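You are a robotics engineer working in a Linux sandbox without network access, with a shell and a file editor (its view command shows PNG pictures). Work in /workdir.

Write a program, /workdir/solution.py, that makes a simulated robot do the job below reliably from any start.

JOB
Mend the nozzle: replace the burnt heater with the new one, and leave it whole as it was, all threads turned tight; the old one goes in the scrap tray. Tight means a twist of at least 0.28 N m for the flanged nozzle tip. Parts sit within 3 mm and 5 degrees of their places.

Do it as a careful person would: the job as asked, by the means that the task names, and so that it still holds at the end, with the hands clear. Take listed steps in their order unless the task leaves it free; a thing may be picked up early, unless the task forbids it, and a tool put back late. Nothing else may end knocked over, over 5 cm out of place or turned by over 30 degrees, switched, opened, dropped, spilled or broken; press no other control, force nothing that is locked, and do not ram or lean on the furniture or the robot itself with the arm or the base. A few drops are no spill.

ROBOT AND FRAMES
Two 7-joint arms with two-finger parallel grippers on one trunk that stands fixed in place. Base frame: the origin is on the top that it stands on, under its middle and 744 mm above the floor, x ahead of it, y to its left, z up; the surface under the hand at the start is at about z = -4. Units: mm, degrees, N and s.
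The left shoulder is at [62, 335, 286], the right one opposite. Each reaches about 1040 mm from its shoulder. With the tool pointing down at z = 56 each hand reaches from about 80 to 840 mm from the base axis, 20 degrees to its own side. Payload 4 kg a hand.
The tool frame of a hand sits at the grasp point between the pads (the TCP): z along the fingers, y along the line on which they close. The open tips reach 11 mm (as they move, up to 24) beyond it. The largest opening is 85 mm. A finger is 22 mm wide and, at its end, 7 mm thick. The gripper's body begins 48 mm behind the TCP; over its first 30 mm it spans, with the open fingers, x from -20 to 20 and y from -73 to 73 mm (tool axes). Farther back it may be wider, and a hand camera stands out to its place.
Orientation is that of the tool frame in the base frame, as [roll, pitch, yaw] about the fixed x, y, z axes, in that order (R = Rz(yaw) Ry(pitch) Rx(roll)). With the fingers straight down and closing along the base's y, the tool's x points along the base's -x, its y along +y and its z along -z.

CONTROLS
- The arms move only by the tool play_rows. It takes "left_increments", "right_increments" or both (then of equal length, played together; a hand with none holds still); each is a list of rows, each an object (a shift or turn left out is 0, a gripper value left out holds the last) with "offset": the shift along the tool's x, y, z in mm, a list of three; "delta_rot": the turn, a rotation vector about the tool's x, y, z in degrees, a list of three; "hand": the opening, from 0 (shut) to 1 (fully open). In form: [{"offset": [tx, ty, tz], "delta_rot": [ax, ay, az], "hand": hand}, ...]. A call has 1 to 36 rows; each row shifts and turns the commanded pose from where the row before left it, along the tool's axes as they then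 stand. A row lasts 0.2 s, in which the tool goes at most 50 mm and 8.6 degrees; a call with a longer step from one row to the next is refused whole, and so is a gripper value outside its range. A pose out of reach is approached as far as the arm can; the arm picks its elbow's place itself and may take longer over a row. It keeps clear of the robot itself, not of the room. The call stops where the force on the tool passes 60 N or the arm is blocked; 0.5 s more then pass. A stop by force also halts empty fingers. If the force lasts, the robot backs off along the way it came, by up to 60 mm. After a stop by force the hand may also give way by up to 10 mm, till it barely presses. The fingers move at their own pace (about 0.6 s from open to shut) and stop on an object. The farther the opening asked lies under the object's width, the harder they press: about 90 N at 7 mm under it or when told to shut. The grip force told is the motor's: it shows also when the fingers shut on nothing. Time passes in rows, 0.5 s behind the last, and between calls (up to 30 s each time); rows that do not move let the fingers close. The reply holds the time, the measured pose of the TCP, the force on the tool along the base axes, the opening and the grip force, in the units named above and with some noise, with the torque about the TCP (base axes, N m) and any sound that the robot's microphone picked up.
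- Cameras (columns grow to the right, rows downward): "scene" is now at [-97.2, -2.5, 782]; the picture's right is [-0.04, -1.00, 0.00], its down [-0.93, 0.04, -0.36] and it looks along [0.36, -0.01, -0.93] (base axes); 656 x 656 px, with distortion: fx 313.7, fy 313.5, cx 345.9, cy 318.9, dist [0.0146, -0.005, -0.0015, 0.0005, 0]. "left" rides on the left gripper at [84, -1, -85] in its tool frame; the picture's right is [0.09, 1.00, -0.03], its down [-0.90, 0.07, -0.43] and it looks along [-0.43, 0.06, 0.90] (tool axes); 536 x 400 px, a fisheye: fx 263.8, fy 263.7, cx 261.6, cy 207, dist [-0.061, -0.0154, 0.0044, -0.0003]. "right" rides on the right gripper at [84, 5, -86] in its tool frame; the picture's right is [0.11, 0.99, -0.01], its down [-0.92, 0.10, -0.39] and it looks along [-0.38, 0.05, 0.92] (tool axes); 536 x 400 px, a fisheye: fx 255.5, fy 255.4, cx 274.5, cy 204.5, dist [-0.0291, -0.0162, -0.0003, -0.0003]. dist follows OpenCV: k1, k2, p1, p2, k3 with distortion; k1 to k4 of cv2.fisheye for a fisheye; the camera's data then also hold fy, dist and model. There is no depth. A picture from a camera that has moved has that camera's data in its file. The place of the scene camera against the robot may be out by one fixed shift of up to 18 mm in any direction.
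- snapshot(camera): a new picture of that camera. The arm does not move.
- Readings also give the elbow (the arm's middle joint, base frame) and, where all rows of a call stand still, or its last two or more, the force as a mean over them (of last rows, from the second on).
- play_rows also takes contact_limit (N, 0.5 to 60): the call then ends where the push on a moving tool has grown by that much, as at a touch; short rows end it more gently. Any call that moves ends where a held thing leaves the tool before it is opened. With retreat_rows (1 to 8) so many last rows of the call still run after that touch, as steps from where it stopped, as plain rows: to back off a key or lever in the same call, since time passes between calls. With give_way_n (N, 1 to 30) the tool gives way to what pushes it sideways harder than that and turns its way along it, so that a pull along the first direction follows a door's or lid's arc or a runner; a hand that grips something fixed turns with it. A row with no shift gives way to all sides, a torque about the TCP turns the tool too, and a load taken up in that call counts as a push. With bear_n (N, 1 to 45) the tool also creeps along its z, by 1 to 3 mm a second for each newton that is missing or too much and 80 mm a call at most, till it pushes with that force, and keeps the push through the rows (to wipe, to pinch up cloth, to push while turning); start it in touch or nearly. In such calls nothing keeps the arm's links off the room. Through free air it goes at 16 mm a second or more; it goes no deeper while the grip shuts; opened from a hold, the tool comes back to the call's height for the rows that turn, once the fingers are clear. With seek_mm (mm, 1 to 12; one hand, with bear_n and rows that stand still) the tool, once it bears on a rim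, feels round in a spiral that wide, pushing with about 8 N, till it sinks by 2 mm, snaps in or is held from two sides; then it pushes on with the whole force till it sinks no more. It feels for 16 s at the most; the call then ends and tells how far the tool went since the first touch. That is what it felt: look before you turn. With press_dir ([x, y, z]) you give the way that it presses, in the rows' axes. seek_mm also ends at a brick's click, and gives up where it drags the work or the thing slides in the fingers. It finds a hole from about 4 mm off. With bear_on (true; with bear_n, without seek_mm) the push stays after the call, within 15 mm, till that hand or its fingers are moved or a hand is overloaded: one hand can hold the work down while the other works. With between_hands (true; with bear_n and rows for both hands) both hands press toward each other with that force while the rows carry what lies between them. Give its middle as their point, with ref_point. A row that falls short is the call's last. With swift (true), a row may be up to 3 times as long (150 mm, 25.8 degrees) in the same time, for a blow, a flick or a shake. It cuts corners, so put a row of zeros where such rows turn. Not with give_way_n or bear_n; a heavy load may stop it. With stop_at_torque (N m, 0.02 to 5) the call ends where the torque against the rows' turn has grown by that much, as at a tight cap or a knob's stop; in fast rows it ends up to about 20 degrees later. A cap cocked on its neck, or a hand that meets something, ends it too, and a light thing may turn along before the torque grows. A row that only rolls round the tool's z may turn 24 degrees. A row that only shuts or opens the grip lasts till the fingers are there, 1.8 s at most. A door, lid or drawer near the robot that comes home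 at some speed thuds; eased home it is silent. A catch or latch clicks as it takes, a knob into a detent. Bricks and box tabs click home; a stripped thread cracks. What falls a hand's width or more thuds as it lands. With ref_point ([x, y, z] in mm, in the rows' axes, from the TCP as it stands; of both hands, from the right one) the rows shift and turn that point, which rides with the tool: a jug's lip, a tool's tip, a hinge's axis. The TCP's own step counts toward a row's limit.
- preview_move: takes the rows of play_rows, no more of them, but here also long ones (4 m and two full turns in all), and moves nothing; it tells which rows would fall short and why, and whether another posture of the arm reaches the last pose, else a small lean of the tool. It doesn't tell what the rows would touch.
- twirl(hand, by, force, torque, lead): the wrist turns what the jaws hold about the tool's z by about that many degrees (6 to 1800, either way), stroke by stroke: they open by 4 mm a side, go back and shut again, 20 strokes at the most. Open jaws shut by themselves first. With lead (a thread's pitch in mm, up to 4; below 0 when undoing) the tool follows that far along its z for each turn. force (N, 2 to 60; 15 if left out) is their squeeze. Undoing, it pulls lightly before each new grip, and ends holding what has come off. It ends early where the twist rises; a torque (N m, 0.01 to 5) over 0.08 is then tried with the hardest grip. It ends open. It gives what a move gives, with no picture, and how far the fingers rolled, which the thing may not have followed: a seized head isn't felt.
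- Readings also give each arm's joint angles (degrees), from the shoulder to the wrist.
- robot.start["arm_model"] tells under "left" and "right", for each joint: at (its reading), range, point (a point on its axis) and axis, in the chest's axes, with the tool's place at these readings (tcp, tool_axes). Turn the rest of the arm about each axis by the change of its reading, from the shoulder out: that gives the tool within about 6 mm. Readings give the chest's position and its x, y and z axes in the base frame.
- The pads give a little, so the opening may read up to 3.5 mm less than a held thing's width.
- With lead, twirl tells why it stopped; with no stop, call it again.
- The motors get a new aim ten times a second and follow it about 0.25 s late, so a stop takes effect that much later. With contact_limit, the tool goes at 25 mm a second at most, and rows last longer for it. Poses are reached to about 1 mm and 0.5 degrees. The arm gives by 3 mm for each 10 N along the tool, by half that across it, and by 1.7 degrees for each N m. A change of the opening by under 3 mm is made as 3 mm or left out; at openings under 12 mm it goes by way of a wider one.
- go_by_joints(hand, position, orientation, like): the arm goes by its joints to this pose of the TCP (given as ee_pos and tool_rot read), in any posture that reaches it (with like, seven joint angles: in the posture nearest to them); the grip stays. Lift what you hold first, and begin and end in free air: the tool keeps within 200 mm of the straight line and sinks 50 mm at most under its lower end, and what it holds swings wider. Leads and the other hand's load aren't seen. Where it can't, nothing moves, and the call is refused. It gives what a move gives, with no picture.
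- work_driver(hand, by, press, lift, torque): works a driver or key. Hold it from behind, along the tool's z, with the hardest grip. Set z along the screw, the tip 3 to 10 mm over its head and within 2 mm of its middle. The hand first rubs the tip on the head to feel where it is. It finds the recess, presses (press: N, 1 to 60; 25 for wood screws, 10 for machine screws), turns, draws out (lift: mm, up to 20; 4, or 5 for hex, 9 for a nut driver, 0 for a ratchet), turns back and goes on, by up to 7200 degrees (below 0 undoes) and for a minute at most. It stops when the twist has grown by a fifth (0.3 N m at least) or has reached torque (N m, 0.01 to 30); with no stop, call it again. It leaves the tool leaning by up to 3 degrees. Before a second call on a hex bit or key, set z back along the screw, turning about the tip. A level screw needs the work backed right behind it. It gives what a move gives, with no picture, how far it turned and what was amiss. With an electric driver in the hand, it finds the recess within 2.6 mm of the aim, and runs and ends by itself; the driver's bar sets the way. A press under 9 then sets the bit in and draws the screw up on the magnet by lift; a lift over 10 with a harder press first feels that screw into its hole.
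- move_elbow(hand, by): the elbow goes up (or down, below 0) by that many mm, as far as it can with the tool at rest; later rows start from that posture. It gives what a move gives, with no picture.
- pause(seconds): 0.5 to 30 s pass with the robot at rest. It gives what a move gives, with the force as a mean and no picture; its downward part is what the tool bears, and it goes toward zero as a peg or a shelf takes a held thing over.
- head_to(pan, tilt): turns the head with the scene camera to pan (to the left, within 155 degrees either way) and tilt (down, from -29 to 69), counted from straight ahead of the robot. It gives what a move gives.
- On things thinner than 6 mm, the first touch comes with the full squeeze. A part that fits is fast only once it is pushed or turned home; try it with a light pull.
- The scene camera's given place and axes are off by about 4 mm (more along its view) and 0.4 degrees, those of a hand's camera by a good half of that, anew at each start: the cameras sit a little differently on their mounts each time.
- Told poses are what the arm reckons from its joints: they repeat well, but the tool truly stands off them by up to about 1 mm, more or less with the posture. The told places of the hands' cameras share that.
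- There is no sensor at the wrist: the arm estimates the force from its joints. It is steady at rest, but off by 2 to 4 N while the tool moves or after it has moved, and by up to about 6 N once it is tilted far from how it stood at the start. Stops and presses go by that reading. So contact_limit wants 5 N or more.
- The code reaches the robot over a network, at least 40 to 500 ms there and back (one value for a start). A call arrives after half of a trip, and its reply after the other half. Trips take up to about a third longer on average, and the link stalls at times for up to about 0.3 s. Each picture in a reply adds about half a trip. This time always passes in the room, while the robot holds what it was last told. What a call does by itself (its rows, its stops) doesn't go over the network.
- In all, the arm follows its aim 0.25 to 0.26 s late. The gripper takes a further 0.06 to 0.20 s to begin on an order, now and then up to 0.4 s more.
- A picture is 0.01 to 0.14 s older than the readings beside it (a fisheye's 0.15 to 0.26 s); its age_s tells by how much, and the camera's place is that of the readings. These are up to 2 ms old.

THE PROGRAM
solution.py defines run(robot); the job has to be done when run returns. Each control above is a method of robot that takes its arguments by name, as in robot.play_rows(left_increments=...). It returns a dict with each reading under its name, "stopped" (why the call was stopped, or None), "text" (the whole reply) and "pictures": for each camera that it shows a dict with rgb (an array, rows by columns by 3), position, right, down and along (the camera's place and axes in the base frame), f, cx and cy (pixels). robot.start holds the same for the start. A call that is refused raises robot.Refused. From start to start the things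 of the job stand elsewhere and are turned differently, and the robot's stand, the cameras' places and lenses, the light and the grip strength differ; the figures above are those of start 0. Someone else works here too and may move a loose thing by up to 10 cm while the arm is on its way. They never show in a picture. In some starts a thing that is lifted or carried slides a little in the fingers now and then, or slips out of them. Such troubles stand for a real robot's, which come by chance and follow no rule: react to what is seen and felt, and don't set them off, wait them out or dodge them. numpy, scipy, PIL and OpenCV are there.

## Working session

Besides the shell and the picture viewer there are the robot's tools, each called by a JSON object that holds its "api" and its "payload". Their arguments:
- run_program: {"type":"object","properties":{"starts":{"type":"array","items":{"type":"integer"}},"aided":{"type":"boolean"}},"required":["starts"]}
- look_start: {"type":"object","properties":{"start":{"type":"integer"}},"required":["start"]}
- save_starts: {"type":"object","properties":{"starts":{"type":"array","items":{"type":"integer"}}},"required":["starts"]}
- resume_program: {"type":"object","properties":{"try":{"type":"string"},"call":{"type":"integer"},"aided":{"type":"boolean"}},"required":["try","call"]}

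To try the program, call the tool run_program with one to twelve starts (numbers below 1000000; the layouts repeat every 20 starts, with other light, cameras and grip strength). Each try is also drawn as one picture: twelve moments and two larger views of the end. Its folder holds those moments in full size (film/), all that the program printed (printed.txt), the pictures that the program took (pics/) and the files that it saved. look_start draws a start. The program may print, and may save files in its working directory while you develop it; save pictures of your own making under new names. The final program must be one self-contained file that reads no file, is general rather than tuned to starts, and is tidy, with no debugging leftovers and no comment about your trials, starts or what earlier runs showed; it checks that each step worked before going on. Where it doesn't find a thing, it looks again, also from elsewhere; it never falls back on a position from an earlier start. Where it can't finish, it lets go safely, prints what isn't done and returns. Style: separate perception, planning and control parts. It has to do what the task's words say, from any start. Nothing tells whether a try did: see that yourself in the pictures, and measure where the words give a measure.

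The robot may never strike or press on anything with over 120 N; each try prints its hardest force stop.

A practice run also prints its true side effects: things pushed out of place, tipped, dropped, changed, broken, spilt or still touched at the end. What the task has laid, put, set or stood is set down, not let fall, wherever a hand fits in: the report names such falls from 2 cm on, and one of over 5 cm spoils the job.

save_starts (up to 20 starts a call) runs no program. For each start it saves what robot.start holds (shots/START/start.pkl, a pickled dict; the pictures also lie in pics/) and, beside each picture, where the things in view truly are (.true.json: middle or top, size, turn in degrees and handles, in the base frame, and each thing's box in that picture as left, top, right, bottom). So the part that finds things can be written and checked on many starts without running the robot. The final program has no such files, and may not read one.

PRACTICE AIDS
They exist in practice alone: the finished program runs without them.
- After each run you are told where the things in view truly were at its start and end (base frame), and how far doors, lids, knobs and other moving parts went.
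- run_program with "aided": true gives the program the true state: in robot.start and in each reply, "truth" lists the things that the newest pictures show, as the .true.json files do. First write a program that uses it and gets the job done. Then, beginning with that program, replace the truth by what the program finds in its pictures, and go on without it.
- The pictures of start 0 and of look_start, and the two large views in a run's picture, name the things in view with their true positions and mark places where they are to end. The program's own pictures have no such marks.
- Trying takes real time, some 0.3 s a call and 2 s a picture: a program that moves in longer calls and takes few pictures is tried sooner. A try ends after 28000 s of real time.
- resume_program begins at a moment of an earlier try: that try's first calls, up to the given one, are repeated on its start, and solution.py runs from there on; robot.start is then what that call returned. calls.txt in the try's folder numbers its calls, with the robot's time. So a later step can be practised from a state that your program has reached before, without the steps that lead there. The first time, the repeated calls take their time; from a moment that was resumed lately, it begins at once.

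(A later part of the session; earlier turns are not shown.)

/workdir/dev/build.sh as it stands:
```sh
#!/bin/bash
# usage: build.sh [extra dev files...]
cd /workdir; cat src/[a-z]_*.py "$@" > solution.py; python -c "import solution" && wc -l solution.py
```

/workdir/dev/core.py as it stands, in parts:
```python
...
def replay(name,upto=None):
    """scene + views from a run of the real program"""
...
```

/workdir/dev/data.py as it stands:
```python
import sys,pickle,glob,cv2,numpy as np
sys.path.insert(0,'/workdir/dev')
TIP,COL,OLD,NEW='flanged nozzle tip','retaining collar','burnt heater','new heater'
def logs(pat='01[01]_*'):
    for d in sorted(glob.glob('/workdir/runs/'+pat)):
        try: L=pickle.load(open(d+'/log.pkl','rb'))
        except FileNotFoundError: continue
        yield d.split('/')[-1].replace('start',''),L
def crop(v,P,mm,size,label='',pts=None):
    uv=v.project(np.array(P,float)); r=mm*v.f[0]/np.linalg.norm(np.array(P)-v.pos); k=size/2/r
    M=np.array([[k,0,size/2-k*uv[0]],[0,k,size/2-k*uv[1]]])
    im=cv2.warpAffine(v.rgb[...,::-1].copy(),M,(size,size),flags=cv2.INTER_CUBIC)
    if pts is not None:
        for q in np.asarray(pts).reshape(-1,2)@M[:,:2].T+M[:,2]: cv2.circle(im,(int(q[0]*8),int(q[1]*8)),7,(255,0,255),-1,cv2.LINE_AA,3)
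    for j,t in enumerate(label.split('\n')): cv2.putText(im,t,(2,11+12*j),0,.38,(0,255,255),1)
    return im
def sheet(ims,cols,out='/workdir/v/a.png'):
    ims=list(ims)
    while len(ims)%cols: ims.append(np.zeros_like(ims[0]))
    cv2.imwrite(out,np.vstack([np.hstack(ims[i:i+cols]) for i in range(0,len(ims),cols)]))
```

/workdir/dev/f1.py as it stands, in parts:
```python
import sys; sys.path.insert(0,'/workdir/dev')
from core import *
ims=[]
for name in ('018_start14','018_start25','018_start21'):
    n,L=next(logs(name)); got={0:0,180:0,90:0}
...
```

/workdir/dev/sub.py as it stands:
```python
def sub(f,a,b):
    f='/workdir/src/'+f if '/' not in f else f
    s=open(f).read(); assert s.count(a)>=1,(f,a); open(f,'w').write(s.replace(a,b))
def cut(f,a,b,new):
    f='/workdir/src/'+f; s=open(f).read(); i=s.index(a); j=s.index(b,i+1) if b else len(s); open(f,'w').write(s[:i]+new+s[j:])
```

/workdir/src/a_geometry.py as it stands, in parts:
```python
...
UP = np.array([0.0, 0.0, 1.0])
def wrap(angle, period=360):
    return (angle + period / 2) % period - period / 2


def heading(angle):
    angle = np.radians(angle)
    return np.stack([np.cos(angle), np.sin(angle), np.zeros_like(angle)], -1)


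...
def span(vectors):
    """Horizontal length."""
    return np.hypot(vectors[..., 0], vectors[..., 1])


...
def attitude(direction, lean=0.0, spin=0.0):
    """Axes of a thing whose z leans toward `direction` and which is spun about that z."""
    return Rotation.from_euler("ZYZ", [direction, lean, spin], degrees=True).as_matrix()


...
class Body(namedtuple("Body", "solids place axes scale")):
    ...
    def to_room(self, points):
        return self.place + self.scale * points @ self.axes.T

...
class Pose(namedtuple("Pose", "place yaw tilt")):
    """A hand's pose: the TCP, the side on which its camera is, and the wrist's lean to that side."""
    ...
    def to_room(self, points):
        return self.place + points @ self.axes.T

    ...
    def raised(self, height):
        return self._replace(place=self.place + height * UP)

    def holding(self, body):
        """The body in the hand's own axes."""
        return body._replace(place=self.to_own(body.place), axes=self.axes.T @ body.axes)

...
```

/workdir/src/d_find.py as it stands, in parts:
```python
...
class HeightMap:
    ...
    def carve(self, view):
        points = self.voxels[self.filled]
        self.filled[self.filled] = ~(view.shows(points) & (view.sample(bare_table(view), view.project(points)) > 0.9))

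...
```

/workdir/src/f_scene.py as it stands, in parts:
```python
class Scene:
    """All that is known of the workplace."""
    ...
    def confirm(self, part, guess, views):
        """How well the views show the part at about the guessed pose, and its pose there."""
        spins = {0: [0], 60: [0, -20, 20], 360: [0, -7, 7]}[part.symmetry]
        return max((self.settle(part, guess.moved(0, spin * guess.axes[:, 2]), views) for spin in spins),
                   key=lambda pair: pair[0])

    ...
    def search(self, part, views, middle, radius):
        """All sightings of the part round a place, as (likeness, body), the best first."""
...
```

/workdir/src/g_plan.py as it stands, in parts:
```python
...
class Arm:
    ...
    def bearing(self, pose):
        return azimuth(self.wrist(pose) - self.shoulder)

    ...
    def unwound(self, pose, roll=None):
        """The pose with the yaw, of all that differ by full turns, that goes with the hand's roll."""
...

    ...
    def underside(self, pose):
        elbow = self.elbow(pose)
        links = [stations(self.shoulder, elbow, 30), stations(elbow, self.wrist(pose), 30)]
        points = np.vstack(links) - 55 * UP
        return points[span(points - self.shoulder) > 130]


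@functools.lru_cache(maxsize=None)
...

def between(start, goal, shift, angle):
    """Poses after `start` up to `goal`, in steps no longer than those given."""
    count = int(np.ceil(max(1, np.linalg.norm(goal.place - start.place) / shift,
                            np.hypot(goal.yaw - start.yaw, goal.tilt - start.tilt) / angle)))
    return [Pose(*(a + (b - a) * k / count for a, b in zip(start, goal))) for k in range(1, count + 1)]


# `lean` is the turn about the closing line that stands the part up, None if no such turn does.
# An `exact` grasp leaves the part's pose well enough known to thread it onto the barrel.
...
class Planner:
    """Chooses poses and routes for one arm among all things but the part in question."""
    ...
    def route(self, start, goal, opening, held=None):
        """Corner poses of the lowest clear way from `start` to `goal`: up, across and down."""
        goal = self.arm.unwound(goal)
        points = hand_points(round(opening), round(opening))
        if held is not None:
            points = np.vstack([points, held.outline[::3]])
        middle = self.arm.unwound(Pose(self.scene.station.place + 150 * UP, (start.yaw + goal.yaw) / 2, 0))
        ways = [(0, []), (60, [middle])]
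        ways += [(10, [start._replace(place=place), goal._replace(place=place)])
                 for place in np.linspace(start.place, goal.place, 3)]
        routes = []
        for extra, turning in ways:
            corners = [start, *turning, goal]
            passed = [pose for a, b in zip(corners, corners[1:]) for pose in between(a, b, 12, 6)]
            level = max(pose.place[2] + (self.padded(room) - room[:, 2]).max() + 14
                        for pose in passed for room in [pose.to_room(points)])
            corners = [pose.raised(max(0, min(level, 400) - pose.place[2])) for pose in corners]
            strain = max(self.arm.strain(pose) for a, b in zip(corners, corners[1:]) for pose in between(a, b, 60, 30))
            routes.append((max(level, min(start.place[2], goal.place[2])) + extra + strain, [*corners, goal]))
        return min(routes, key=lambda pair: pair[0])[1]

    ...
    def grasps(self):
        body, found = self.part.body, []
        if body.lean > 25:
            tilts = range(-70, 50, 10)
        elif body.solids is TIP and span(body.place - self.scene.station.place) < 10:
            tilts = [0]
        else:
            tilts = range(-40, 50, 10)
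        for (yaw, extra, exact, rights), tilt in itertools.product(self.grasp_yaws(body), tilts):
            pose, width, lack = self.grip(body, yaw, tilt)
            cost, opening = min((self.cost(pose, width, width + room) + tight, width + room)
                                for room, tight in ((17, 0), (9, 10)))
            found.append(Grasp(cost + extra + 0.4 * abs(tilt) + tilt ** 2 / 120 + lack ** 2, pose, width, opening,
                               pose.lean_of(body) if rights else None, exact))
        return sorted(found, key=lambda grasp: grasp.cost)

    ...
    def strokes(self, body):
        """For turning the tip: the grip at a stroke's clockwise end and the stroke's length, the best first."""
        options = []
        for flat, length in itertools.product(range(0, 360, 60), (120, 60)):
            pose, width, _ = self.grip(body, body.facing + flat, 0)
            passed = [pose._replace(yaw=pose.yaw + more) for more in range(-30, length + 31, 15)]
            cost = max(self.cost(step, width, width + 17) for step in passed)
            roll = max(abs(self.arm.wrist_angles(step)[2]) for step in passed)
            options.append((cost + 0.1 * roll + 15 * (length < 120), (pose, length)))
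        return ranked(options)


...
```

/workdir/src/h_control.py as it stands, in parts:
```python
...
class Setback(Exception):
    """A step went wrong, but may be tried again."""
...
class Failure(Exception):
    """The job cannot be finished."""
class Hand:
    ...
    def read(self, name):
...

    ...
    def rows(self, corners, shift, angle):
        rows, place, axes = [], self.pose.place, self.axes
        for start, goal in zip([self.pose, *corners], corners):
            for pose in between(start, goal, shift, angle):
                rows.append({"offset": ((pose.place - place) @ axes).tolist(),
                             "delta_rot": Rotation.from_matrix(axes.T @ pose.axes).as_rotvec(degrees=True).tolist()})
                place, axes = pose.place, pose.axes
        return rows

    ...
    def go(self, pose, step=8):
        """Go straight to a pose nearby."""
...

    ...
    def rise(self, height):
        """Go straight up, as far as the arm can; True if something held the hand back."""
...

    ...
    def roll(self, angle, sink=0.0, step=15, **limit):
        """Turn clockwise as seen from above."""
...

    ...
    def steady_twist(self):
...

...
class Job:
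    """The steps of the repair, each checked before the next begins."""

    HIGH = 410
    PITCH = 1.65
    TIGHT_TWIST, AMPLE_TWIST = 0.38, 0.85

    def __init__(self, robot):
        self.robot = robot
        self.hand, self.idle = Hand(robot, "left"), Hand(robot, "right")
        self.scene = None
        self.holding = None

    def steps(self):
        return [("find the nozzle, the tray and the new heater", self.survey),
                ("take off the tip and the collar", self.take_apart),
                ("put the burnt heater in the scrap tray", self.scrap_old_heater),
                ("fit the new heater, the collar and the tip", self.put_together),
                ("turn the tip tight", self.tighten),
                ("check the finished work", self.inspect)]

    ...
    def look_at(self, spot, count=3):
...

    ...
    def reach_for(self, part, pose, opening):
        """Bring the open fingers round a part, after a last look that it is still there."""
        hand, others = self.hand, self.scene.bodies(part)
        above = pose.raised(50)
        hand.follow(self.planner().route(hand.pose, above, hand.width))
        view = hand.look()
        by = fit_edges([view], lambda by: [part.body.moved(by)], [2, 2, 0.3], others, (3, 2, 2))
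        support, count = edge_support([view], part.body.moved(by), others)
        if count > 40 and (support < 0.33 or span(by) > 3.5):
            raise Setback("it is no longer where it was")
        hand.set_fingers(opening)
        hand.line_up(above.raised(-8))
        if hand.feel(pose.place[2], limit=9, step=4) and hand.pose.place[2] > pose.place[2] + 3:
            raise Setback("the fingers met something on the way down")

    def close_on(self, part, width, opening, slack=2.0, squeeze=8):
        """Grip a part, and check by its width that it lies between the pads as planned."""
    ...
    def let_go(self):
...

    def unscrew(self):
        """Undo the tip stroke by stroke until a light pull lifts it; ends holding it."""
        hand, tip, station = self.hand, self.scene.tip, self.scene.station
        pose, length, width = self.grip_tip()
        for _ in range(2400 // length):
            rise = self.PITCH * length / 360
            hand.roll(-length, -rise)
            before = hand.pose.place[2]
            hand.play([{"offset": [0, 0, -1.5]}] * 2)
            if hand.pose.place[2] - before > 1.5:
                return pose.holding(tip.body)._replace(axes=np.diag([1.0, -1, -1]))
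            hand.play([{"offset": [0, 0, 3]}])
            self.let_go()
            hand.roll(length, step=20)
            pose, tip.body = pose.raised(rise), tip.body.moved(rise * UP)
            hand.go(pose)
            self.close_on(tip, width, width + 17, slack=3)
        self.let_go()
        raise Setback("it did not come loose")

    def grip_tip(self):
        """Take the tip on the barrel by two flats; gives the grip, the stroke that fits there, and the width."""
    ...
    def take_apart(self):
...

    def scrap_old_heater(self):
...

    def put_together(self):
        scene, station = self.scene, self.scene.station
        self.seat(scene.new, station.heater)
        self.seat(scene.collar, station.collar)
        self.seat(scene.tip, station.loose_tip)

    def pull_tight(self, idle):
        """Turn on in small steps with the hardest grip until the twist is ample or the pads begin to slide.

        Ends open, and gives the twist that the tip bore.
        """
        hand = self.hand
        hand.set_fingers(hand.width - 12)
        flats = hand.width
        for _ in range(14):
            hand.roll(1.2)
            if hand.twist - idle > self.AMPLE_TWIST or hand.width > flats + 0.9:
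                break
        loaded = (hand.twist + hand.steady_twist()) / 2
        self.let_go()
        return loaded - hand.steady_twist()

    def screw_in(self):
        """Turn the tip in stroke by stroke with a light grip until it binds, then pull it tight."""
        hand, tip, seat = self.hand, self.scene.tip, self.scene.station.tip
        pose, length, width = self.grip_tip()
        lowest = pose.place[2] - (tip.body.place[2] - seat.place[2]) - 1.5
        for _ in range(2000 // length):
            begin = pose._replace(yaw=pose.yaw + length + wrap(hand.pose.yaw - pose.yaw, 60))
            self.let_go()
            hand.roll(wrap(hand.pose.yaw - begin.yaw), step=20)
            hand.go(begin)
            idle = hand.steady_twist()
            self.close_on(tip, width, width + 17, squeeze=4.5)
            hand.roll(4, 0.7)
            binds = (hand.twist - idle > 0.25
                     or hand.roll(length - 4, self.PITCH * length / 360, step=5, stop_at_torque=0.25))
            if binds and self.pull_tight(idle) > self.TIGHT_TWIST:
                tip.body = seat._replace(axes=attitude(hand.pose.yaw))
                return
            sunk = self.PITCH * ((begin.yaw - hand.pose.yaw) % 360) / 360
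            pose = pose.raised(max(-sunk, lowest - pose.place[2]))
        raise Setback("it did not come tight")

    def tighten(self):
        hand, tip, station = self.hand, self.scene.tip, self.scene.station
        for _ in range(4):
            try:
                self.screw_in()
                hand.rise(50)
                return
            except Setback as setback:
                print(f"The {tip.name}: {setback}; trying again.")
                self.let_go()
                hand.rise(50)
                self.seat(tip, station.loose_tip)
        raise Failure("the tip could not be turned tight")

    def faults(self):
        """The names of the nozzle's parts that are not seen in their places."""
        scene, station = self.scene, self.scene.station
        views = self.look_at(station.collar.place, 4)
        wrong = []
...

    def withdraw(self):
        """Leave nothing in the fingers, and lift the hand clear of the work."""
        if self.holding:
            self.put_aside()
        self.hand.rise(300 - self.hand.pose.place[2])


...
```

View /workdir/v/a.png

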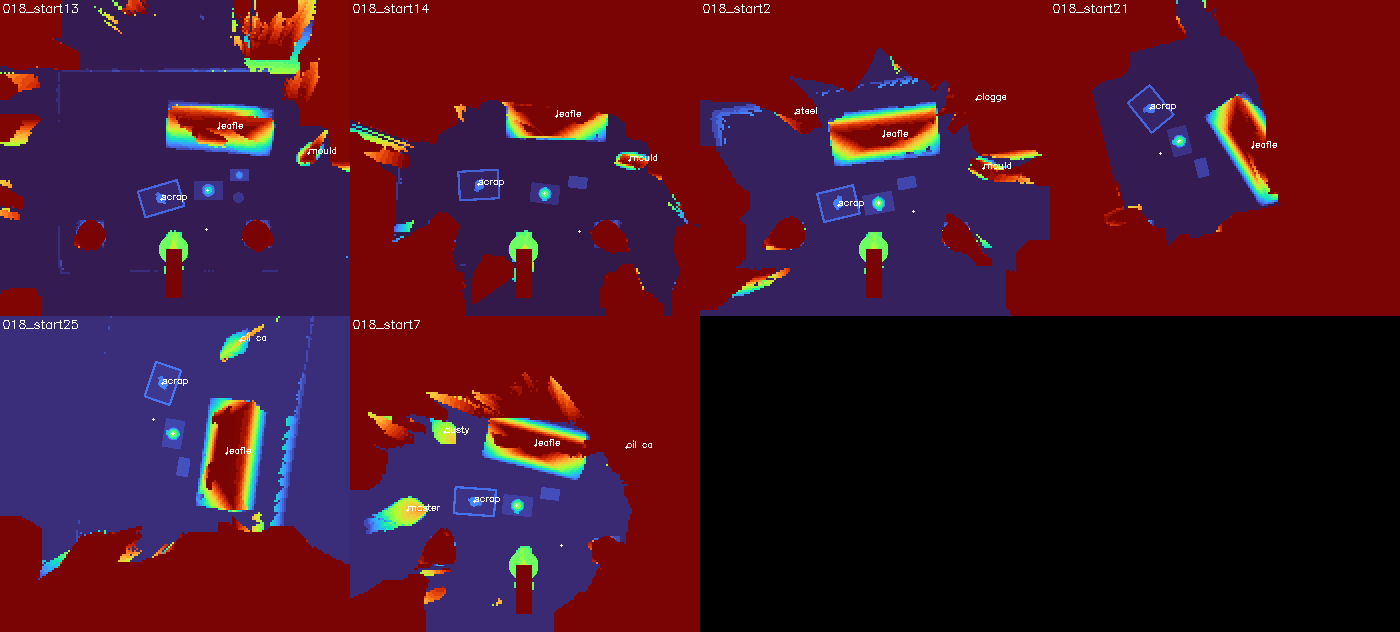

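```bash
cd /workdir; cp -r src /tmp/src_018; cat > dev/f2.py <<'E'
import sys; sys.path.insert(0,'/workdir/dev')
from core import *
sc,arm,V,L=replay('018_start14')
for i in range(24,75): sc.map.carve(V[i])
sc.tip.body=sc.station.rested_tip; sc.old.body=None; sc.collar.body=None
pl=Planner(arm,sc,sc.new)
a=arm.unwound(Pose(np.array([74.7,-218.9,34.8]),66.4,19.6)); b=Pose(np.array([226.8,-85.2,64.8+66]),-7,20)
held=a.raised(-13).holding(sc.new.body)
for p in pl.route(a,b,37,held): print(p)
E
python dev/f2.py; cat > /tmp/e.py <<'E'
import sys; sys.path.insert(0,'/workdir/dev')
from sub import *
g='/workdir/src/g_plan.py'; h='/workdir/src/h_control.py'
sub(g,'''        points = np.vstack(links) - 55 * UP
        return points[span(points - self.shoulder) > 130]
''','''        points = np.vstack(links)
        points, side = points[span(points - self.shoulder) > 130], heading(self.bearing(pose) + 90)
        return np.vstack([points + 55 * way for way in (-UP, side, -side)])
''')
sub(g,'''        routes = []
        for extra, turning in ways:
            corners = [start, *turning, goal]
            passed = [pose for a, b in zip(corners, corners[1:]) for pose in between(a, b, 12, 6)]
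            level = max(pose.place[2] + (self.padded(room) - room[:, 2]).max() + 14
                        for pose in passed for room in [pose.to_room(points)])
            corners = [pose.raised(max(0, min(level, 400) - pose.place[2])) for pose in corners]
            strain = max(self.arm.strain(pose) for a, b in zip(corners, corners[1:]) for pose in between(a, b, 60, 30))
''','''        cramped = np.any([self.padded(room) > room[:, 2] for room in (start.to_room(points), goal.to_room(points))], 0)

        def clear_level(pose):
            """Points that have no room to spare at the ends of the way need none along it."""
            room = pose.to_room(points)
            return pose.place[2] + (np.where(cramped, self.solid(room), self.padded(room)) - room[:, 2]).max() + 14

        routes = []
        for extra, turning in ways:
            corners = [start, *turning, goal]
            level = max(map(clear_level, path(corners, 12, 6)))
            corners = [pose.raised(max(0, min(level, 400) - pose.place[2])) for pose in corners]
            strain = max(map(self.arm.strain, path(corners, 60, 30)))
''')
cut(g,'def between(','# `lean` is the turn','''def path(corners, shift, angle):
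    """Poses after the first corner up to the last, in steps no longer than those given."""
    for start, goal in zip(corners, corners[1:]):
        count = int(np.ceil(max(1, np.linalg.norm(goal.place - start.place) / shift,
                                np.hypot(goal.yaw - start.yaw, goal.tilt - start.tilt) / angle)))
        for k in range(1, count + 1):
            yield Pose(*(a + (b - a) * k / count for a, b in zip(start, goal)))


''')
sub(h,'''        for start, goal in zip([self.pose, *corners], corners):
            for pose in between(start, goal, shift, angle):
                rows.append({"offset": ((pose.place - place) @ axes).tolist(),
                             "delta_rot": Rotation.from_matrix(axes.T @ pose.axes).as_rotvec(degrees=True).tolist()})
                place, axes = pose.place, pose.axes
''','''        for pose in path([self.pose, *corners], shift, angle):
            rows.append({"offset": ((pose.place - place) @ axes).tolist(),
                         "delta_rot": Rotation.from_matrix(axes.T @ pose.axes).as_rotvec(degrees=True).tolist()})
            place, axes = pose.place, pose.axes
''')
sub(h,'support < 0.33','support < Scene.LIKELY')
E
cat dev/sub.py; python /tmp/e.py; grep -n "between(" src/*; sed -n '/^def path/,/^Grasp/p' src/g_plan.py; python dev/f2.py
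```

```text
Pose(place=array([  74.7 , -218.9 ,  310.54]), yaw=np.float64(66.39999999999999), tilt=19.6)
Pose(place=array([226.8 , -85.2 , 310.54]), yaw=np.float64(-7.000000000000007), tilt=20)
Pose(place=array([226.8, -85.2, 130.8]), yaw=np.float64(-7.000000000000007), tilt=20)
def sub(f,a,b):
    f='/workdir/src/'+f if '/' not in f else f
    s=open(f).read(); assert s.count(a)>=1,(f,a); open(f,'w').write(s.replace(a,b))
def cut(f,a,b,new):
    f='/workdir/src/'+f; s=open(f).read(); i=s.index(a); j=s.index(b,i+1) if b else len(s); open(f,'w').write(s[:i]+new+s[j:])
src/g_plan.py:72:def between(start, goal, shift, angle):
src/h_control.py:57:            for pose in between(start, goal, shift, angle):Traceback (most recent call last):
  File "/tmp/e.py", line 32, in <module>
    cut(g,'def between(','# `lean` is the turn','''def path(corners, shift, angle):
    ~~~^^^^^^^^^^^^^^^^^^^^^^^^^^^^^^^^^^^^^^^^^^^^^^^^^^^^^^^^^^^^^^^^^^^^^^^^^^^^
        """Poses after the first corner up to the last, in steps no longer than those given."""
        ^^^^^^^^^^^^^^^^^^^^^^^^^^^^^^^^^^^^^^^^^^^^^^^^^^^^^^^^^^^^^^^^^^^^^^^^^^^^^^^^^^^^^^^
    ...<6 lines>...
    
    
    ''')
    ^^^^
  File "/workdir/dev/sub.py", line 5, in cut
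    f='/workdir/src/'+f; s=open(f).read(); i=s.index(a); j=s.index(b,i+1) if b else len(s); open(f,'w').write(s[:i]+new+s[j:])
                           ~~~~^^^
FileNotFoundError: [Errno 2] No such file or directory: '/workdir/src//workdir/src/g_plan.py'
Traceback (most recent call last):
  File "/workdir/dev/f2.py", line 9, in <module>
    for p in pl.route(a,b,37,held): print(p)
             ~~~~~~~~^^^^^^^^^^^^^
  File "/workdir/src/g_plan.py", line 118, in route
    level = max(map(clear_level, path(corners, 12, 6)))
                                 ^^^^
NameError: name 'path' is not defined. Did you mean: 'Lathe'?
```

```bash
cd /workdir; sed -n 505,560p runs/018_start25/printed.txt | grep -v " pic " | sed 's/ q \[[^]]*\] el [0-9]*//; s/\[ *-\?1[78][0-9.]* *-\?[0-9.]* /[/' | cut -c1-130; echo ...; sed -n 632,672p runs/018_start25/printed.txt | grep -v " pic " | sed 's/ q \[[^]]*\] el [0-9]*//; s/\[ *-\?1[78][0-9.]* *-\?[0-9.]* /[/' | cut -c1-130
```

```text
  #637 1062.4 1 [527.7   0.9 121.6] [ -61.4] F [-2.3  0.6  1.3] Tz 0.45 w 25.1 g 89
  #638 1063.3 1 [527.7   0.9 121.5] [ -62.6] F [-2.5  0.6  1.6] Tz 0.36 w 25.1 g 89
  #639 1064.2 1 [527.7   0.9 121.5] [ -63.9] F [-3.1  0.6  0.6] Tz 0.21 w 25.1 g 89
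  #640 1065.2 1 [527.7   0.9 121.5] [ -64.9] F [-3.2  0.6  0.2] Tz 0.18 w 25.1 g 89
  #641 1066.1 1 [527.7   0.9 121.5] [ -66.2] F [-3.4  0.   0.1] Tz 0.18 w 25.1 g 89
  #642 1067.0 1 [527.7   0.9 121.5] [ -67.3] F [-3.5 -0.3  0. ] Tz 0.18 w 25.1 g 89
  #643 1068.0 1 [527.6   0.9 121.5] [ -68.6] F [-3.9  0.1  0.8] Tz 0.19 w 25.1 g 89
  #644 1068.9 1 [527.6   0.9 121.5] [ -69.9] F [-2.8  1.   0.4] Tz 0.15 w 25.1 g 89
  #645 1069.8 1 [527.6   0.9 121.5] [ -70.9] F [-2.3  1.1  0.2] Tz 0.09 w 25.1 g 88
  #646 1070.8 1 [527.6   0.9 121.5] [ -72.3] F [-2.1  0.5  0.2] Tz 0.05 w 25.1 g 89
  #647 1071.7 1 [527.6   0.9 121.5] [ -73.3] F [-1.7  0.2  0.4] Tz 0.06 w 25.1 g 89
  #648 1072.6 1 [527.6   0.9 121.5] [ -74.5] F [-2.   0.   0.2] Tz 0.0 w 25.1 g 89
  #649 1073.5 1 [527.6   0.9 121.5] [ -75.7] F [-1.2 -0.6  0.2] Tz 0.03 w 25.1 g 89
  #650 1074.5 1 [527.6   0.9 121.5] [ -77. ] F [-1.6 -0.4 -0.2] Tz 0.18 w 25.1 g 89
  #651 1075.4 1 [527.6   0.9 121.5] [ -78.2] F [-1.9  0.3  0. ] Tz 0.23 w 25.1 g 89
  #652 1076.5 2 [527.6   0.9 121.5] [ -78.3] F [-1.9  0.2  0. ] Tz 0.22 w 25.1 g 89
  #653 1077.7 1 [527.6   0.9 121.4] [ -78.3] F [-1.7  0.1 -0.1] Tz 0.2 w 43.1 g 0
  #654 1078.8 2 [527.6   0.9 121.4] [ -78.3] F [-1.8  0.3  0. ] Tz 0.19 w 42.8 g 0
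PULL_TIGHT 0.04 idle 0.19 (0.0s)
  #655 1081.7 6 [527.4   1.2 121.3] [ 41.5] F [-1.   0.9 -0.9] Tz -0.03 w 43.1 g 0
  #656 1082.6 1 [528.6   1.4 121.1] [  42.1] F [-1.8  0.7 -0.4] Tz 0.15 w 43.1 g 0
  #657 1083.7 2 [528.4   1.3 121. ] [  41.9] F [-2.   0.8 -0.4] Tz 0.03 w 43.1 g 0
  #658 1085.0 1 [528.1   1.6 121. ] [  41.9] F [-3.4  2.1  0. ] Tz -0.01 w 25.1 g 32
  #659 1086.0 1 [528.2   1.5 121. ] [  38.3] F [-3.   3.6  1.1] Tz 0.22 w 25.1 g 32
  #660 1091.9 24 stop_at [528.    1.  120.4] [ -78.1] F [-1.   1.1  0.9] Tz 0.13 w 25.1 g 32
  #661 1093.2 1 [528.    1.  120.4] [ -78.1] F [-0.2  1.5  0.6] Tz 0.16 w 42.5 g 0
  #662 1096.0 6 [528.4   0.9 120.4] [  42.1] F [-2.6  0.7 -1.3] Tz 0.11 w 42.5 g 0
  #663 1096.9 1 [528.3   1.  120.2] [   41.9] F [-2.5  0.9 -1.1] Tz 0.12 w 42.5 g 0
  #664 1098.0 2 [528.3   1.1 120.3] [   41.9] F [-2.6  1.  -1.1] Tz 0.12 w 42.5 g 0
  #665 1099.3 1 [527.4   1.  120.1] [ 42. ] F [-2.2  1.2 -1.2] Tz 0.13 w 25.1 g 36
  #666 1100.3 1 [527.4   1.  120.1] [ 37.9] F [-0.6  0.7 -0.6] Tz 0.07 w 25.1 g 36
  #667 1108.1 24 stop_at [527.5   1.5 119.6] [-69.6] F [0.1 1.1 0.4] Tz 0.2 w 25.1 g 36 stopped in row 24 (left hand): the torque 
  #668 1109.2 1 [527.5   1.5 119.6] [-69.6] F [-0.2  0.4  0.2] Tz 0.18 w 25.1 g 89
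  #669 1110.2 1 [527.6   1.5 119.6] [ -71. ] F [ 1.   1.5 -0.2] Tz 0.15 w 25.1 g 89
  #670 1111.1 1 [527.6   1.5 119.6] [-72. ] F [-0.3  2.1  1. ] Tz 0.2 w 25.1 g 89
  #671 1112.0 1 [527.6   1.5 119.6] [-73.3] F [0.6 2.5 1.3] Tz 0.15 w 25.1 g 89
  #672 1113.0 1 [527.6   1.5 119.6] [ -74.6] F [-0.2  1.9  1.3] Tz 0.09 w 25.1 g 89
  #673 1113.9 1 [527.6   1.5 119.6] [ -75.6] F [0.3 1.7 2. ] Tz 0.23 w 25.1 g 88
  #674 1114.8 1 [527.6   1.5 119.6] [-76.9] F [0.5 2.6 1.1] Tz 0.17 w 25.1 g 89
  #675 1115.8 1 [527.6   1.5 119.6] [-78.1] F [-0.2  1.2  0.3] Tz 0.12 w 25.1 g 89
  #676 1116.7 1 [527.6   1.5 119.6] [-79.2] F [ 0.6  2.2 -0.3] Tz 0.22 w 25.1 g 88
  #677 1117.6 1 [527.6   1.5 119.6] [ -80.4] F [-1.1  2.3  0.2] Tz 0.23 w 25.1 g 89
  #678 1118.5 1 [527.6   1.5 119.6] [-81.8] F [-0.4  3.1  0.7] Tz 0.17 w 25.1 g 88
  #679 1119.5 1 [527.6   1.5 119.6] [ -82.8] F [0.4 2.9 0.5] Tz 0.24 w 25.1 g 88
  #680 1120.4 1 [527.7   1.8 119.4] [ -84.2] F [-1.6  2.7  1.2] Tz 0.22 w 25.1 g 89
  #681 1121.3 1 [527.7   1.8 119.4] [-85.2] F [-2.5  3.3  1.4] Tz 0.17 w 25.1 g 89
  #682 1122.3 1 [527.7   1.8 119.4] [-86.5] F [-1.7  2.5  0.4] Tz 0.1 w 25.1 g 89
  #683 1123.4 2 [527.7   1.8 119.4] [-86.5] F [-0.7  3.2  0.1] Tz 0.11 w 25.1 g 89
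  #684 1124.9 1 [527.7   1.8 119.5] [-86.5] F [-1.3  3.  -0.4] Tz 0.17 w 43.1 g 0
  #685 1126.1 2 [527.7   1.8 119.4] [-86.5] F [-1.2  3.  -0.3] Tz 0.17 w 43.1 g 0
PULL_TIGHT -0.07 idle 0.12 (0.0s)
  #686 1128.8 6 [527.6   2.  119.2] [ 33.6] F [-1.2  2.6  1.3] Tz 0.11 w 42.8 g 0
  #687 1129.7 1 [527.9   0.9 120.1] [ 33.4] F [-0.9  3.4  0.7] Tz -0.04 w 43.1 g 0
  #688 1130.9 2 [527.8   1.  120. ] [ 33.4] F [-0.9  3.3  0.6] Tz -0.03 w 43.1 g 0
  #689 1132.2 1 [527.6   1.1 120. ] [  33.4] F [-1.1  3.5  0.4] Tz 0.07 w 25.1 g 32
  #690 1133.1 1 [527.6   1.1 119.9] [  29.5] F [-0.4  3.3  2.7] Tz 0.02 w 25.1 g 32
...
  #759 1214.3 1 [527.    1.2 118.7] [  39.3] F [-1.  -0.2 -0.5] Tz 0.06 w 43.1 g 0
  #760 1215.4 2 [527.1   1.3 118.7] [  39.3] F [-0.9 -0.2 -0.6] Tz 0.06 w 43.1 g 0
  #761 1216.5 1 [527.7   1.2 118.7] [  39.3] F [-1.8 -0.3  0.1] Tz 0.07 w 25.1 g 32
  #762 1217.5 1 [527.7   1.2 118.7] [  35.8] F [-2.2  0.8  2.1] Tz 0.1 w 25.1 g 32
  #763 1219.5 24 stop_at [527.7   1.2 118.6] [   9.8] F [-2.9  2.2  1. ] Tz 0.07 w 25.1 g 32 stopped in row 7 (left hand): the tor
  #764 1220.7 1 [527.7   1.2 118.6] [   9.8] F [-2.4  2.6 -0.3] Tz 0.07 w 25.1 g 88
  #765 1221.6 1 [527.7   1.2 118.6] [   8.5] F [-2.7  1.2  0.3] Tz 0.13 w 25.1 g 88
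  #766 1222.5 1 [527.7   1.2 118.6] [   7.5] F [-2.6  3.3  1.2] Tz 0.15 w 25.1 g 89
  #767 1223.5 1 [527.7   1.2 118.6] [   6.2] F [-2.7  2.8 -0.5] Tz 0.14 w 25.1 g 88
  #768 1224.4 1 [527.7   1.2 118.6] [   4.9] F [-2.9  2.1 -0.2] Tz 0.23 w 25.1 g 88
  #769 1225.3 1 [527.7   1.2 118.6] [   3.9] F [-2.9  3.   0.1] Tz 0.19 w 25.1 g 88
  #770 1226.2 1 [527.7   1.2 118.6] [   2.8] F [-1.6  3.3 -1.7] Tz 0.06 w 25.1 g 88
  #771 1227.2 1 [527.7   1.2 118.6] [   1.4] F [-1.4  1.2 -2. ] Tz 0.12 w 25.1 g 88
  #772 1228.1 1 [527.7   1.2 118.6] [   0.1] F [-2.5  0.6 -2.1] Tz 0.18 w 25.1 g 88
  #773 1229.0 1 [527.7   1.2 118.5] [  -1. ] F [-1.1  1.1 -1.6] Tz 0.19 w 25.1 g 88
  #774 1230.0 1 [527.7   1.2 118.5] [  -2.2] F [-0.2  1.  -1.8] Tz 0.06 w 25.1 g 88
  #775 1230.9 1 [527.7   1.2 118.5] [  -3.3] F [-1.2 -0.5 -2.3] Tz 0.11 w 25.1 g 89
  #776 1231.8 1 [527.7   1.2 118.5] [  -4.6] F [-1.  -1.4 -1.6] Tz 0.21 w 25.1 g 88
  #777 1232.7 1 [527.7   1.2 118.5] [  -5.6] F [-0.5  1.4 -1.8] Tz 0.25 w 25.1 g 88
  #778 1233.7 1 [527.7   1.2 118.5] [  -6.9] F [ 0.1  1.7 -2. ] Tz 0.32 w 25.1 g 88
  #779 1234.8 2 [527.7   1.2 118.5] [  -6.9] F [-0.4  1.9 -1.6] Tz 0.34 w 25.1 g 88
  #780 1236.1 1 [527.7   1.2 118.5] [  -6.9] F [-1.5  0.4 -1.6] Tz 0.18 w 42.8 g 0
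  #781 1237.3 2 [527.7   1.2 118.5] [  -6.9] F [-1.5  0.5 -1.6] Tz 0.18 w 43.1 g 0
PULL_TIGHT 0.15 idle 0.06 (0.0s)
  #782 1239.0 3 [527.7   0.9 118.8] [  53. ] F [-0.6  2.1  0.2] Tz 0.22 w 43.1 g 0
  #783 1240.0 1 [527.8   1.  118.6] [ 53.3] F [-0.1  2.1  0.4] Tz 0.24 w 43.1 g 0
  #784 1241.1 2 [527.8   1.2 118.6] [ 53.3] F [0.  2.1 0.3] Tz 0.24 w 43.1 g 0
  #785 1242.2 1 [527.7   1.2 118.6] [ 53.3] F [0.  2.3 0.4] Tz 0.19 w 25.1 g 32
  #786 1243.1 1 [527.7   1.2 118.6] [  49.2] F [-2.2  3.   3.2] Tz 0.2 w 25.1 g 32
  #787 1244.9 24 stop_at [527.8   1.3 118.5] [ 31.5] F [-1.   2.8 -0.2] Tz -0.13 w 25.1 g 32 stopped in row 6 (left hand): the tor
  #788 1246.0 1 [527.7   1.2 118.5] [  31.9] F [-1.2  3.6 -0.3] Tz -0.25 w 25.1 g 88
  #789 1247.0 1 [527.8   1.3 118.5] [ 31.5] F [-1.6  2.5 -0.4] Tz 0.62 w 25.1 g 88
  #790 1247.9 1 [527.8   1.3 118.5] [  30.9] F [-1.4  1.9 -0.3] Tz 1.07 w 25.1 g 88
  #791 1248.8 1 [527.9   1.3 118.4] [ 29.8] F [-1.8  1.3 -0.5] Tz 1.19 w 25.1 g 88
  #792 1250.0 2 [527.9   1.3 118.4] [  29.3] F [-1.1  2.7 -0.7] Tz 0.44 w 25.1 g 88
  #793 1251.1 1 [527.8   1.3 118.4] [ 28.2] F [-1.6  3.1 -0.2] Tz 0.26 w 43.1 g 0
  #794 1252.2 2 [527.9   1.3 118.4] [ 28.2] F [-1.6  3.2 -0.2] Tz 0.26 w 43.1 g 0
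PULL_TIGHT 0.55 idle 0.24 (0.0s)
  #795 1255.1 11 contact [528.5   1.8 168.3] [  28.2] F [-3.4  2.5  0.1] Tz -0.04 w 43.1 g 0
  #797 1257.0 4 [527.    1.2 184. ] [ 20.4] F [-2.8  0.9 -2.5] Tz 0.21 w 43.1 g 0
  #798 1258.4 1 [527.    1.2 184. ] [ 20.4] F [-3.   0.9 -2.5] Tz 0.21 w 85.2 g 0
```

```bash
cd /workdir; rm -r src; cp -r /tmp/src_018 src; sed -i "s#g='/workdir/src/g_plan.py'; h='/workdir/src/h_control.py'#g='g_plan.py'; h='h_control.py'#" /tmp/e.py; python /tmp/e.py; python dev/f2.py; grep -l crack runs/*/printed.txt; python - <<'E'
import glob,re
for f in sorted(glob.glob('/workdir/runs/01[578]_*/printed.txt')):
    L=open(f).read().split('\n'); out=[]
    for i,l in enumerate(L):
        if l.startswith('PULL_TIGHT'):
            tz=[float(re.search(r'Tz (\S+)',x).group(1)) for x in L[i-7:i] if 'Tz' in x]
            out.append('%.2f/%.2f(pk %.2f)'%(tz[-4]-tz[-1],tz[-3]-tz[-1],max(tz)-tz[-1]))
    if out: print(f.split('/')[-2],*out)
E
```

```text
Pose(place=array([  74.7 , -218.9 ,  127.48]), yaw=np.float64(66.39999999999999), tilt=19.6)
Pose(place=array([226.8, -85.2, 130.8]), yaw=np.float64(-7.000000000000007), tilt=20)
Pose(place=array([226.8, -85.2, 130.8]), yaw=np.float64(-7.000000000000007), tilt=20)
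018_start14 0.05/0.04(pk 0.20) 0.01/0.02(pk 0.02) 0.03/0.04(pk 0.21) 0.02/0.01(pk 0.18) 0.02/0.01(pk 0.02) -0.03/0.03(pk 0.03) 1.19/0.99(pk 1.19)
018_start2 0.70/0.55(pk 0.77)
018_start21 0.80/0.49(pk 0.80)
018_start25 0.04/0.03(pk 0.04) -0.07/-0.06(pk 0.07) 0.01/0.02(pk 0.04) -0.05/0.03(pk 0.12) -0.02/0.03(pk 0.03) 0.14/0.16(pk 0.16) 0.93/0.18(pk 0.93)
018_start7 0.06/0.03(pk 0.11) 0.03/0.04(pk 0.04) -0.12/0.02(pk 0.10) 0.83/0.52(pk 0.83)
```

```bash
cd /workdir; cat > /tmp/e2.py <<'E'
import sys; sys.path.insert(0,'/workdir/dev')
from sub import *
h='h_control.py'
sub(h,"TIGHT_TWIST, AMPLE_TWIST = 0.38, 0.85","TIGHT_TWIST, AMPLE_TWIST = 0.42, 0.8")
sub(h,"loaded = (hand.twist + hand.steady_twist()) / 2","loaded = max(hand.twist, hand.steady_twist())")
sub(h,'''                ("fit the new heater, the collar and the tip", self.put_together),
                ("turn the tip tight", self.tighten),
''','''                ("fit the new heater and the collar", self.put_together),
                ("screw the tip in tight", self.fit_tip),
''')
sub(h,'''        self.seat(scene.collar, station.collar)
        self.seat(scene.tip, station.loose_tip)
''','''        self.seat(scene.collar, station.collar)
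''')
cut(h,'    def screw_in(self):','    def withdraw(self):','''    def screw_in(self):
        """Turn the tip in stroke by stroke with a light grip until it binds, then pull it tight."""
        hand, tip, seat = self.hand, self.scene.tip, self.scene.station.tip
        pose, length, width = self.grip_tip()
        thread, turned = tip.body.place[2] - seat.place[2] + 1.5, 0
        while turned < self.MOST_TURNING:
            begin = pose._replace(yaw=pose.yaw + length + wrap(hand.pose.yaw - pose.yaw, 60))
            self.let_go()
            hand.roll(wrap(hand.pose.yaw - begin.yaw), step=20)
            hand.go(begin.raised(-min(self.PITCH * turned / 360, thread)))
            idle = hand.steady_twist()
            self.close_on(tip, width, width + ROOM, squeeze=4.5)
            hand.roll(4, 0.7)
            binds = (hand.twist - idle > self.BINDING_TWIST
                     or hand.roll(length - 4, self.PITCH * length / 360, step=5, stop_at_torque=self.BINDING_TWIST))
            if binds and self.pull_tight(idle) > self.TIGHT_TWIST:
                tip.body = seat._replace(axes=attitude(hand.pose.yaw))
                return
            turned += max(wrap(begin.yaw - hand.pose.yaw), 40)
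        raise Setback("it did not come tight")

    def fit_tip(self):
        hand, tip = self.hand, self.scene.tip
        for _ in range(4):
            self.seat(tip, self.scene.station.loose_tip)
            try:
                return self.screw_in()
            except Setback as setback:
                print(f"The {tip.name}: {setback}; trying again.")
            finally:
                self.let_go()
                hand.rise(50)
        raise Failure("the tip could not be turned tight")

    def faults(self):
        """The names of the nozzle's parts that are not seen in their places."""
        scene, station = self.scene, self.scene.station
        views = self.look_at(station.collar.place, 4)
        wrong = []
        for part, seat in ((scene.tip, station.tip), (scene.collar, station.collar), (scene.new, station.heater)):
            score, body = scene.confirm(part, part.body or seat, views)
            askew = part is scene.new and abs(wrap(body.facing - seat.facing)) > 4.5
            if score < Scene.POSSIBLE or askew or np.linalg.norm(body.place - seat.place) > 2.8:
                wrong.append(part.name)
        return wrong

    def inspect(self):
        wrong = self.faults()
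        if wrong:
            print(f"Out of place: {', '.join(wrong)}; fitting the parts again.")
            self.take_apart()
            self.put_together()
            self.fit_tip()
            wrong = self.faults()
        self.scrap_old_heater()
        if wrong:
            raise Failure(f"out of place: {', '.join(wrong)}")

''')
sub(h,'''    PITCH = 1.65
    TIGHT_TWIST, AMPLE_TWIST = 0.42, 0.8
''','''    PITCH, MOST_TURNING = 1.65, 2200
    BINDING_TWIST, TIGHT_TWIST, AMPLE_TWIST = 0.25, 0.42, 0.8
''')
sub(h,'range(2400 // length)','range(self.MOST_TURNING // length)')
sub(h,'width + 17','width + ROOM')
g='g_plan.py'
sub(g,'width + 17','width + ROOM')
sub(g,'((17, 0), (9, 10))','((ROOM, 0), (9, 10))')
sub(g,'''# `lean` is the turn''','''# How much wider than a part the fingers open.
ROOM = 17

# `lean` is the turn''')
E
python /tmp/e2.py; dev/build.sh dev/tail.py; awk 'length>120{print FILENAME": "FNR": "length}' src/*
```

```text
1780 solution.py
src/g_plan.py: 187: 121
```

{"api": "run_program", "payload": {"starts": [3,15,16,17,18,13], "aided": true}}

```text
start 3: the program ran to its end; ended at 903 s after 618 calls; force stops 0; side effects: none; picture: runs/019_start3/film.png
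truly, at the start (base frame, mm): new heater middle [216.0, -213.0, 14.0], turned 168.0 degrees; retaining collar middle [233.0, -94.0, 85.0], turned -82.0 degrees; flanged nozzle tip middle [233.0, -94.0, 103.0], turned -82.0 degrees; burnt heater middle [230.0, -94.0, 58.0], turned -82.0 degrees; scrap tray top [189.0, 70.0, -3.0], turned -78.0 degrees; steel flask middle [442.0, -479.0, 114.0], turned -153.0 degrees; leaflet middle [513.0, -38.0, 134.0], turned -97.0 degrees; masterbatch jar middle [290.0, -357.0, 66.0], turned 137.0 degrees
truly, at the end (base frame, mm): new heater middle [230.0, -95.0, 58.0], turned -83.0 degrees; retaining collar middle [233.0, -94.0, 85.0], turned -123.0 degrees; flanged nozzle tip middle [233.0, -94.0, 103.0], turned 49.0 degrees; burnt heater middle [186.0, 70.0, 18.0], turned -83.0 degrees; scrap tray top [189.0, 70.0, -3.0], turned -78.0 degrees; scrap tray middle [189.0, 70.0, 8.0], turned -78.0 degrees; leaflet middle [513.0, -38.0, 134.0], turned -97.0 degrees; steel flask middle [442.0, -479.0, 114.0], turned -153.0 degrees

start 15: the program ran to its end; ended at 993 s after 674 calls; force stops 0; side effects: none; picture: runs/019_start15/film.png
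truly, at the start (base frame, mm): new heater middle [211.0, -289.0, 16.0], turned -47.0 degrees; retaining collar middle [247.0, -38.0, 92.0], turned -79.0 degrees; flanged nozzle tip middle [247.0, -38.0, 113.0], turned -131.0 degrees; burnt heater middle [245.0, -39.0, 64.0], turned -79.0 degrees; scrap tray top [253.0, 168.0, -1.0], turned -87.0 degrees; leaflet middle [467.0, 72.0, 128.0], turned -80.0 degrees; scrap tray middle [253.0, 168.0, 9.0], turned -87.0 degrees
truly, at the end (base frame, mm): new heater middle [244.0, -39.0, 64.0], turned -79.0 degrees; retaining collar middle [247.0, -39.0, 92.0], turned -79.0 degrees; flanged nozzle tip middle [247.0, -38.0, 111.0], turned -122.0 degrees; burnt heater middle [251.0, 165.0, 20.0], turned -38.0 degrees; scrap tray top [253.0, 168.0, -1.0], turned -87.0 degrees; scrap tray middle [253.0, 168.0, 9.0], turned -87.0 degrees; leaflet middle [467.0, 72.0, 128.0], turned -80.0 degrees; masterbatch jar middle [369.0, 453.0, 68.0], turned -146.0 degrees

start 16: the program ran to its end; ended at 986 s after 659 calls; force stops 0; side effects: none; picture: runs/019_start16/film.png
truly, at the start (base frame, mm): new heater middle [137.0, -145.0, 14.0], turned -72.0 degrees; retaining collar middle [246.0, 25.0, 90.0], turned -88.0 degrees; flanged nozzle tip middle [246.0, 25.0, 111.0], turned -141.0 degrees; burnt heater middle [243.0, 25.0, 62.0], turned -88.0 degrees; scrap tray top [277.0, 184.0, -3.0], turned -148.0 degrees; leaflet middle [547.0, -59.0, 126.0], turned -105.0 degrees; scrap tray middle [277.0, 184.0, 9.0], turned -148.0 degrees; steel flask middle [356.0, -418.0, 113.0], turned 36.0 degrees; oil can middle [243.0, 484.0, 86.0], turned -154.0 degrees
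truly, at the end (base frame, mm): new heater middle [244.0, 25.0, 62.0], turned -88.0 degrees; retaining collar middle [246.0, 25.0, 90.0], turned -88.0 degrees; flanged nozzle tip middle [246.0, 25.0, 109.0], turned 8.0 degrees; burnt heater middle [274.0, 181.0, 18.0], turned -28.0 degrees; scrap tray top [277.0, 184.0, -3.0], turned -148.0 degrees; scrap tray middle [277.0, 184.0, 9.0], turned -148.0 degrees; oil can middle [243.0, 484.0, 86.0], turned -154.0 degrees; steel flask middle [356.0, -418.0, 113.0], turned 36.0 degrees; leaflet middle [547.0, -59.0, 126.0], turned -105.0 degrees

start 17: the program ran to its end; ended at 1020 s after 619 calls; force stops 0; side effects: none; picture: runs/019_start17/film.png
truly, at the start (base frame, mm): new heater middle [350.0, -46.0, 15.0], turned 7.0 degrees; retaining collar middle [249.0, -38.0, 84.0], turned -95.0 degrees; flanged nozzle tip middle [249.0, -38.0, 101.0], turned -95.0 degrees; burnt heater middle [247.0, -38.0, 58.0], turned -95.0 degrees; scrap tray top [174.0, 115.0, 0.0], turned -80.0 degrees; leaflet middle [560.0, -29.0, 133.0], turned -86.0 degrees; scrap tray middle [174.0, 115.0, 11.0], turned -80.0 degrees
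truly, at the end (base frame, mm): new heater middle [247.0, -38.0, 58.0], turned -95.0 degrees; retaining collar middle [249.0, -38.0, 84.0], turned -99.0 degrees; flanged nozzle tip middle [249.0, -38.0, 101.0], turned -126.0 degrees; burnt heater middle [174.0, 114.0, 19.0], turned -15.0 degrees; scrap tray top [174.0, 115.0, 0.0], turned -80.0 degrees; scrap tray middle [174.0, 115.0, 11.0], turned -80.0 degrees; leaflet middle [560.0, -29.0, 133.0], turned -86.0 degrees

start 18: the program ran to its end; ended at 1085 s after 631 calls; force stops 0; side effects: none; picture: runs/019_start18/film.png
truly, at the start (base frame, mm): new heater middle [355.0, -222.0, 13.0], turned -56.0 degrees; retaining collar middle [211.0, -66.0, 80.0], turned -91.0 degrees; flanged nozzle tip middle [211.0, -66.0, 98.0], turned -26.0 degrees; burnt heater middle [208.0, -66.0, 55.0], turned -91.0 degrees; scrap tray top [218.0, 140.0, -2.0], turned -90.0 degrees; leaflet middle [498.0, 52.0, 129.0], turned -84.0 degrees; masterbatch jar middle [320.0, -437.0, 67.0], turned -153.0 degrees
truly, at the end (base frame, mm): new heater middle [209.0, -67.0, 55.0], turned -91.0 degrees; retaining collar middle [211.0, -67.0, 80.0], turned -51.0 degrees; flanged nozzle tip middle [211.0, -66.0, 98.0], turned -92.0 degrees; burnt heater middle [208.0, 115.0, 17.0], turned -91.0 degrees; scrap tray top [218.0, 140.0, -2.0], turned -90.0 degrees; scrap tray middle [218.0, 140.0, 10.0], turned -90.0 degrees; masterbatch jar middle [254.0, 359.0, 67.0], turned 140.0 degrees; leaflet middle [498.0, 52.0, 129.0], turned -84.0 degrees; masterbatch jar middle [320.0, -437.0, 67.0], turned -153.0 degrees

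start 13: the program ran to its end; ended at 912 s after 606 calls; force stops 0; side effects: none; picture: runs/019_start13/film.png
truly, at the start (base frame, mm): new heater middle [81.0, -134.0, 11.0], turned 80.0 degrees; retaining collar middle [237.0, -138.0, 76.0], turned -90.0 degrees; flanged nozzle tip middle [237.0, -138.0, 93.0], turned -90.0 degrees; burnt heater middle [235.0, -138.0, 52.0], turned -90.0 degrees; scrap tray top [199.0, 49.0, -4.0], turned -75.0 degrees; water bottle middle [547.0, -558.0, 93.0], turned -103.0 degrees; leaflet middle [485.0, -181.0, 122.0], turned -95.0 degrees
truly, at the end (base frame, mm): new heater middle [235.0, -138.0, 52.0], turned -91.0 degrees; retaining collar middle [237.0, -139.0, 76.0], turned -91.0 degrees; flanged nozzle tip middle [237.0, -138.0, 93.0], turned 15.0 degrees; burnt heater middle [197.0, 47.0, 15.0], turned -68.0 degrees; scrap tray top [199.0, 49.0, -4.0], turned -75.0 degrees; scrap tray middle [199.0, 49.0, 7.0], turned -75.0 degrees; leaflet middle [485.0, -181.0, 122.0], turned -95.0 degrees
```

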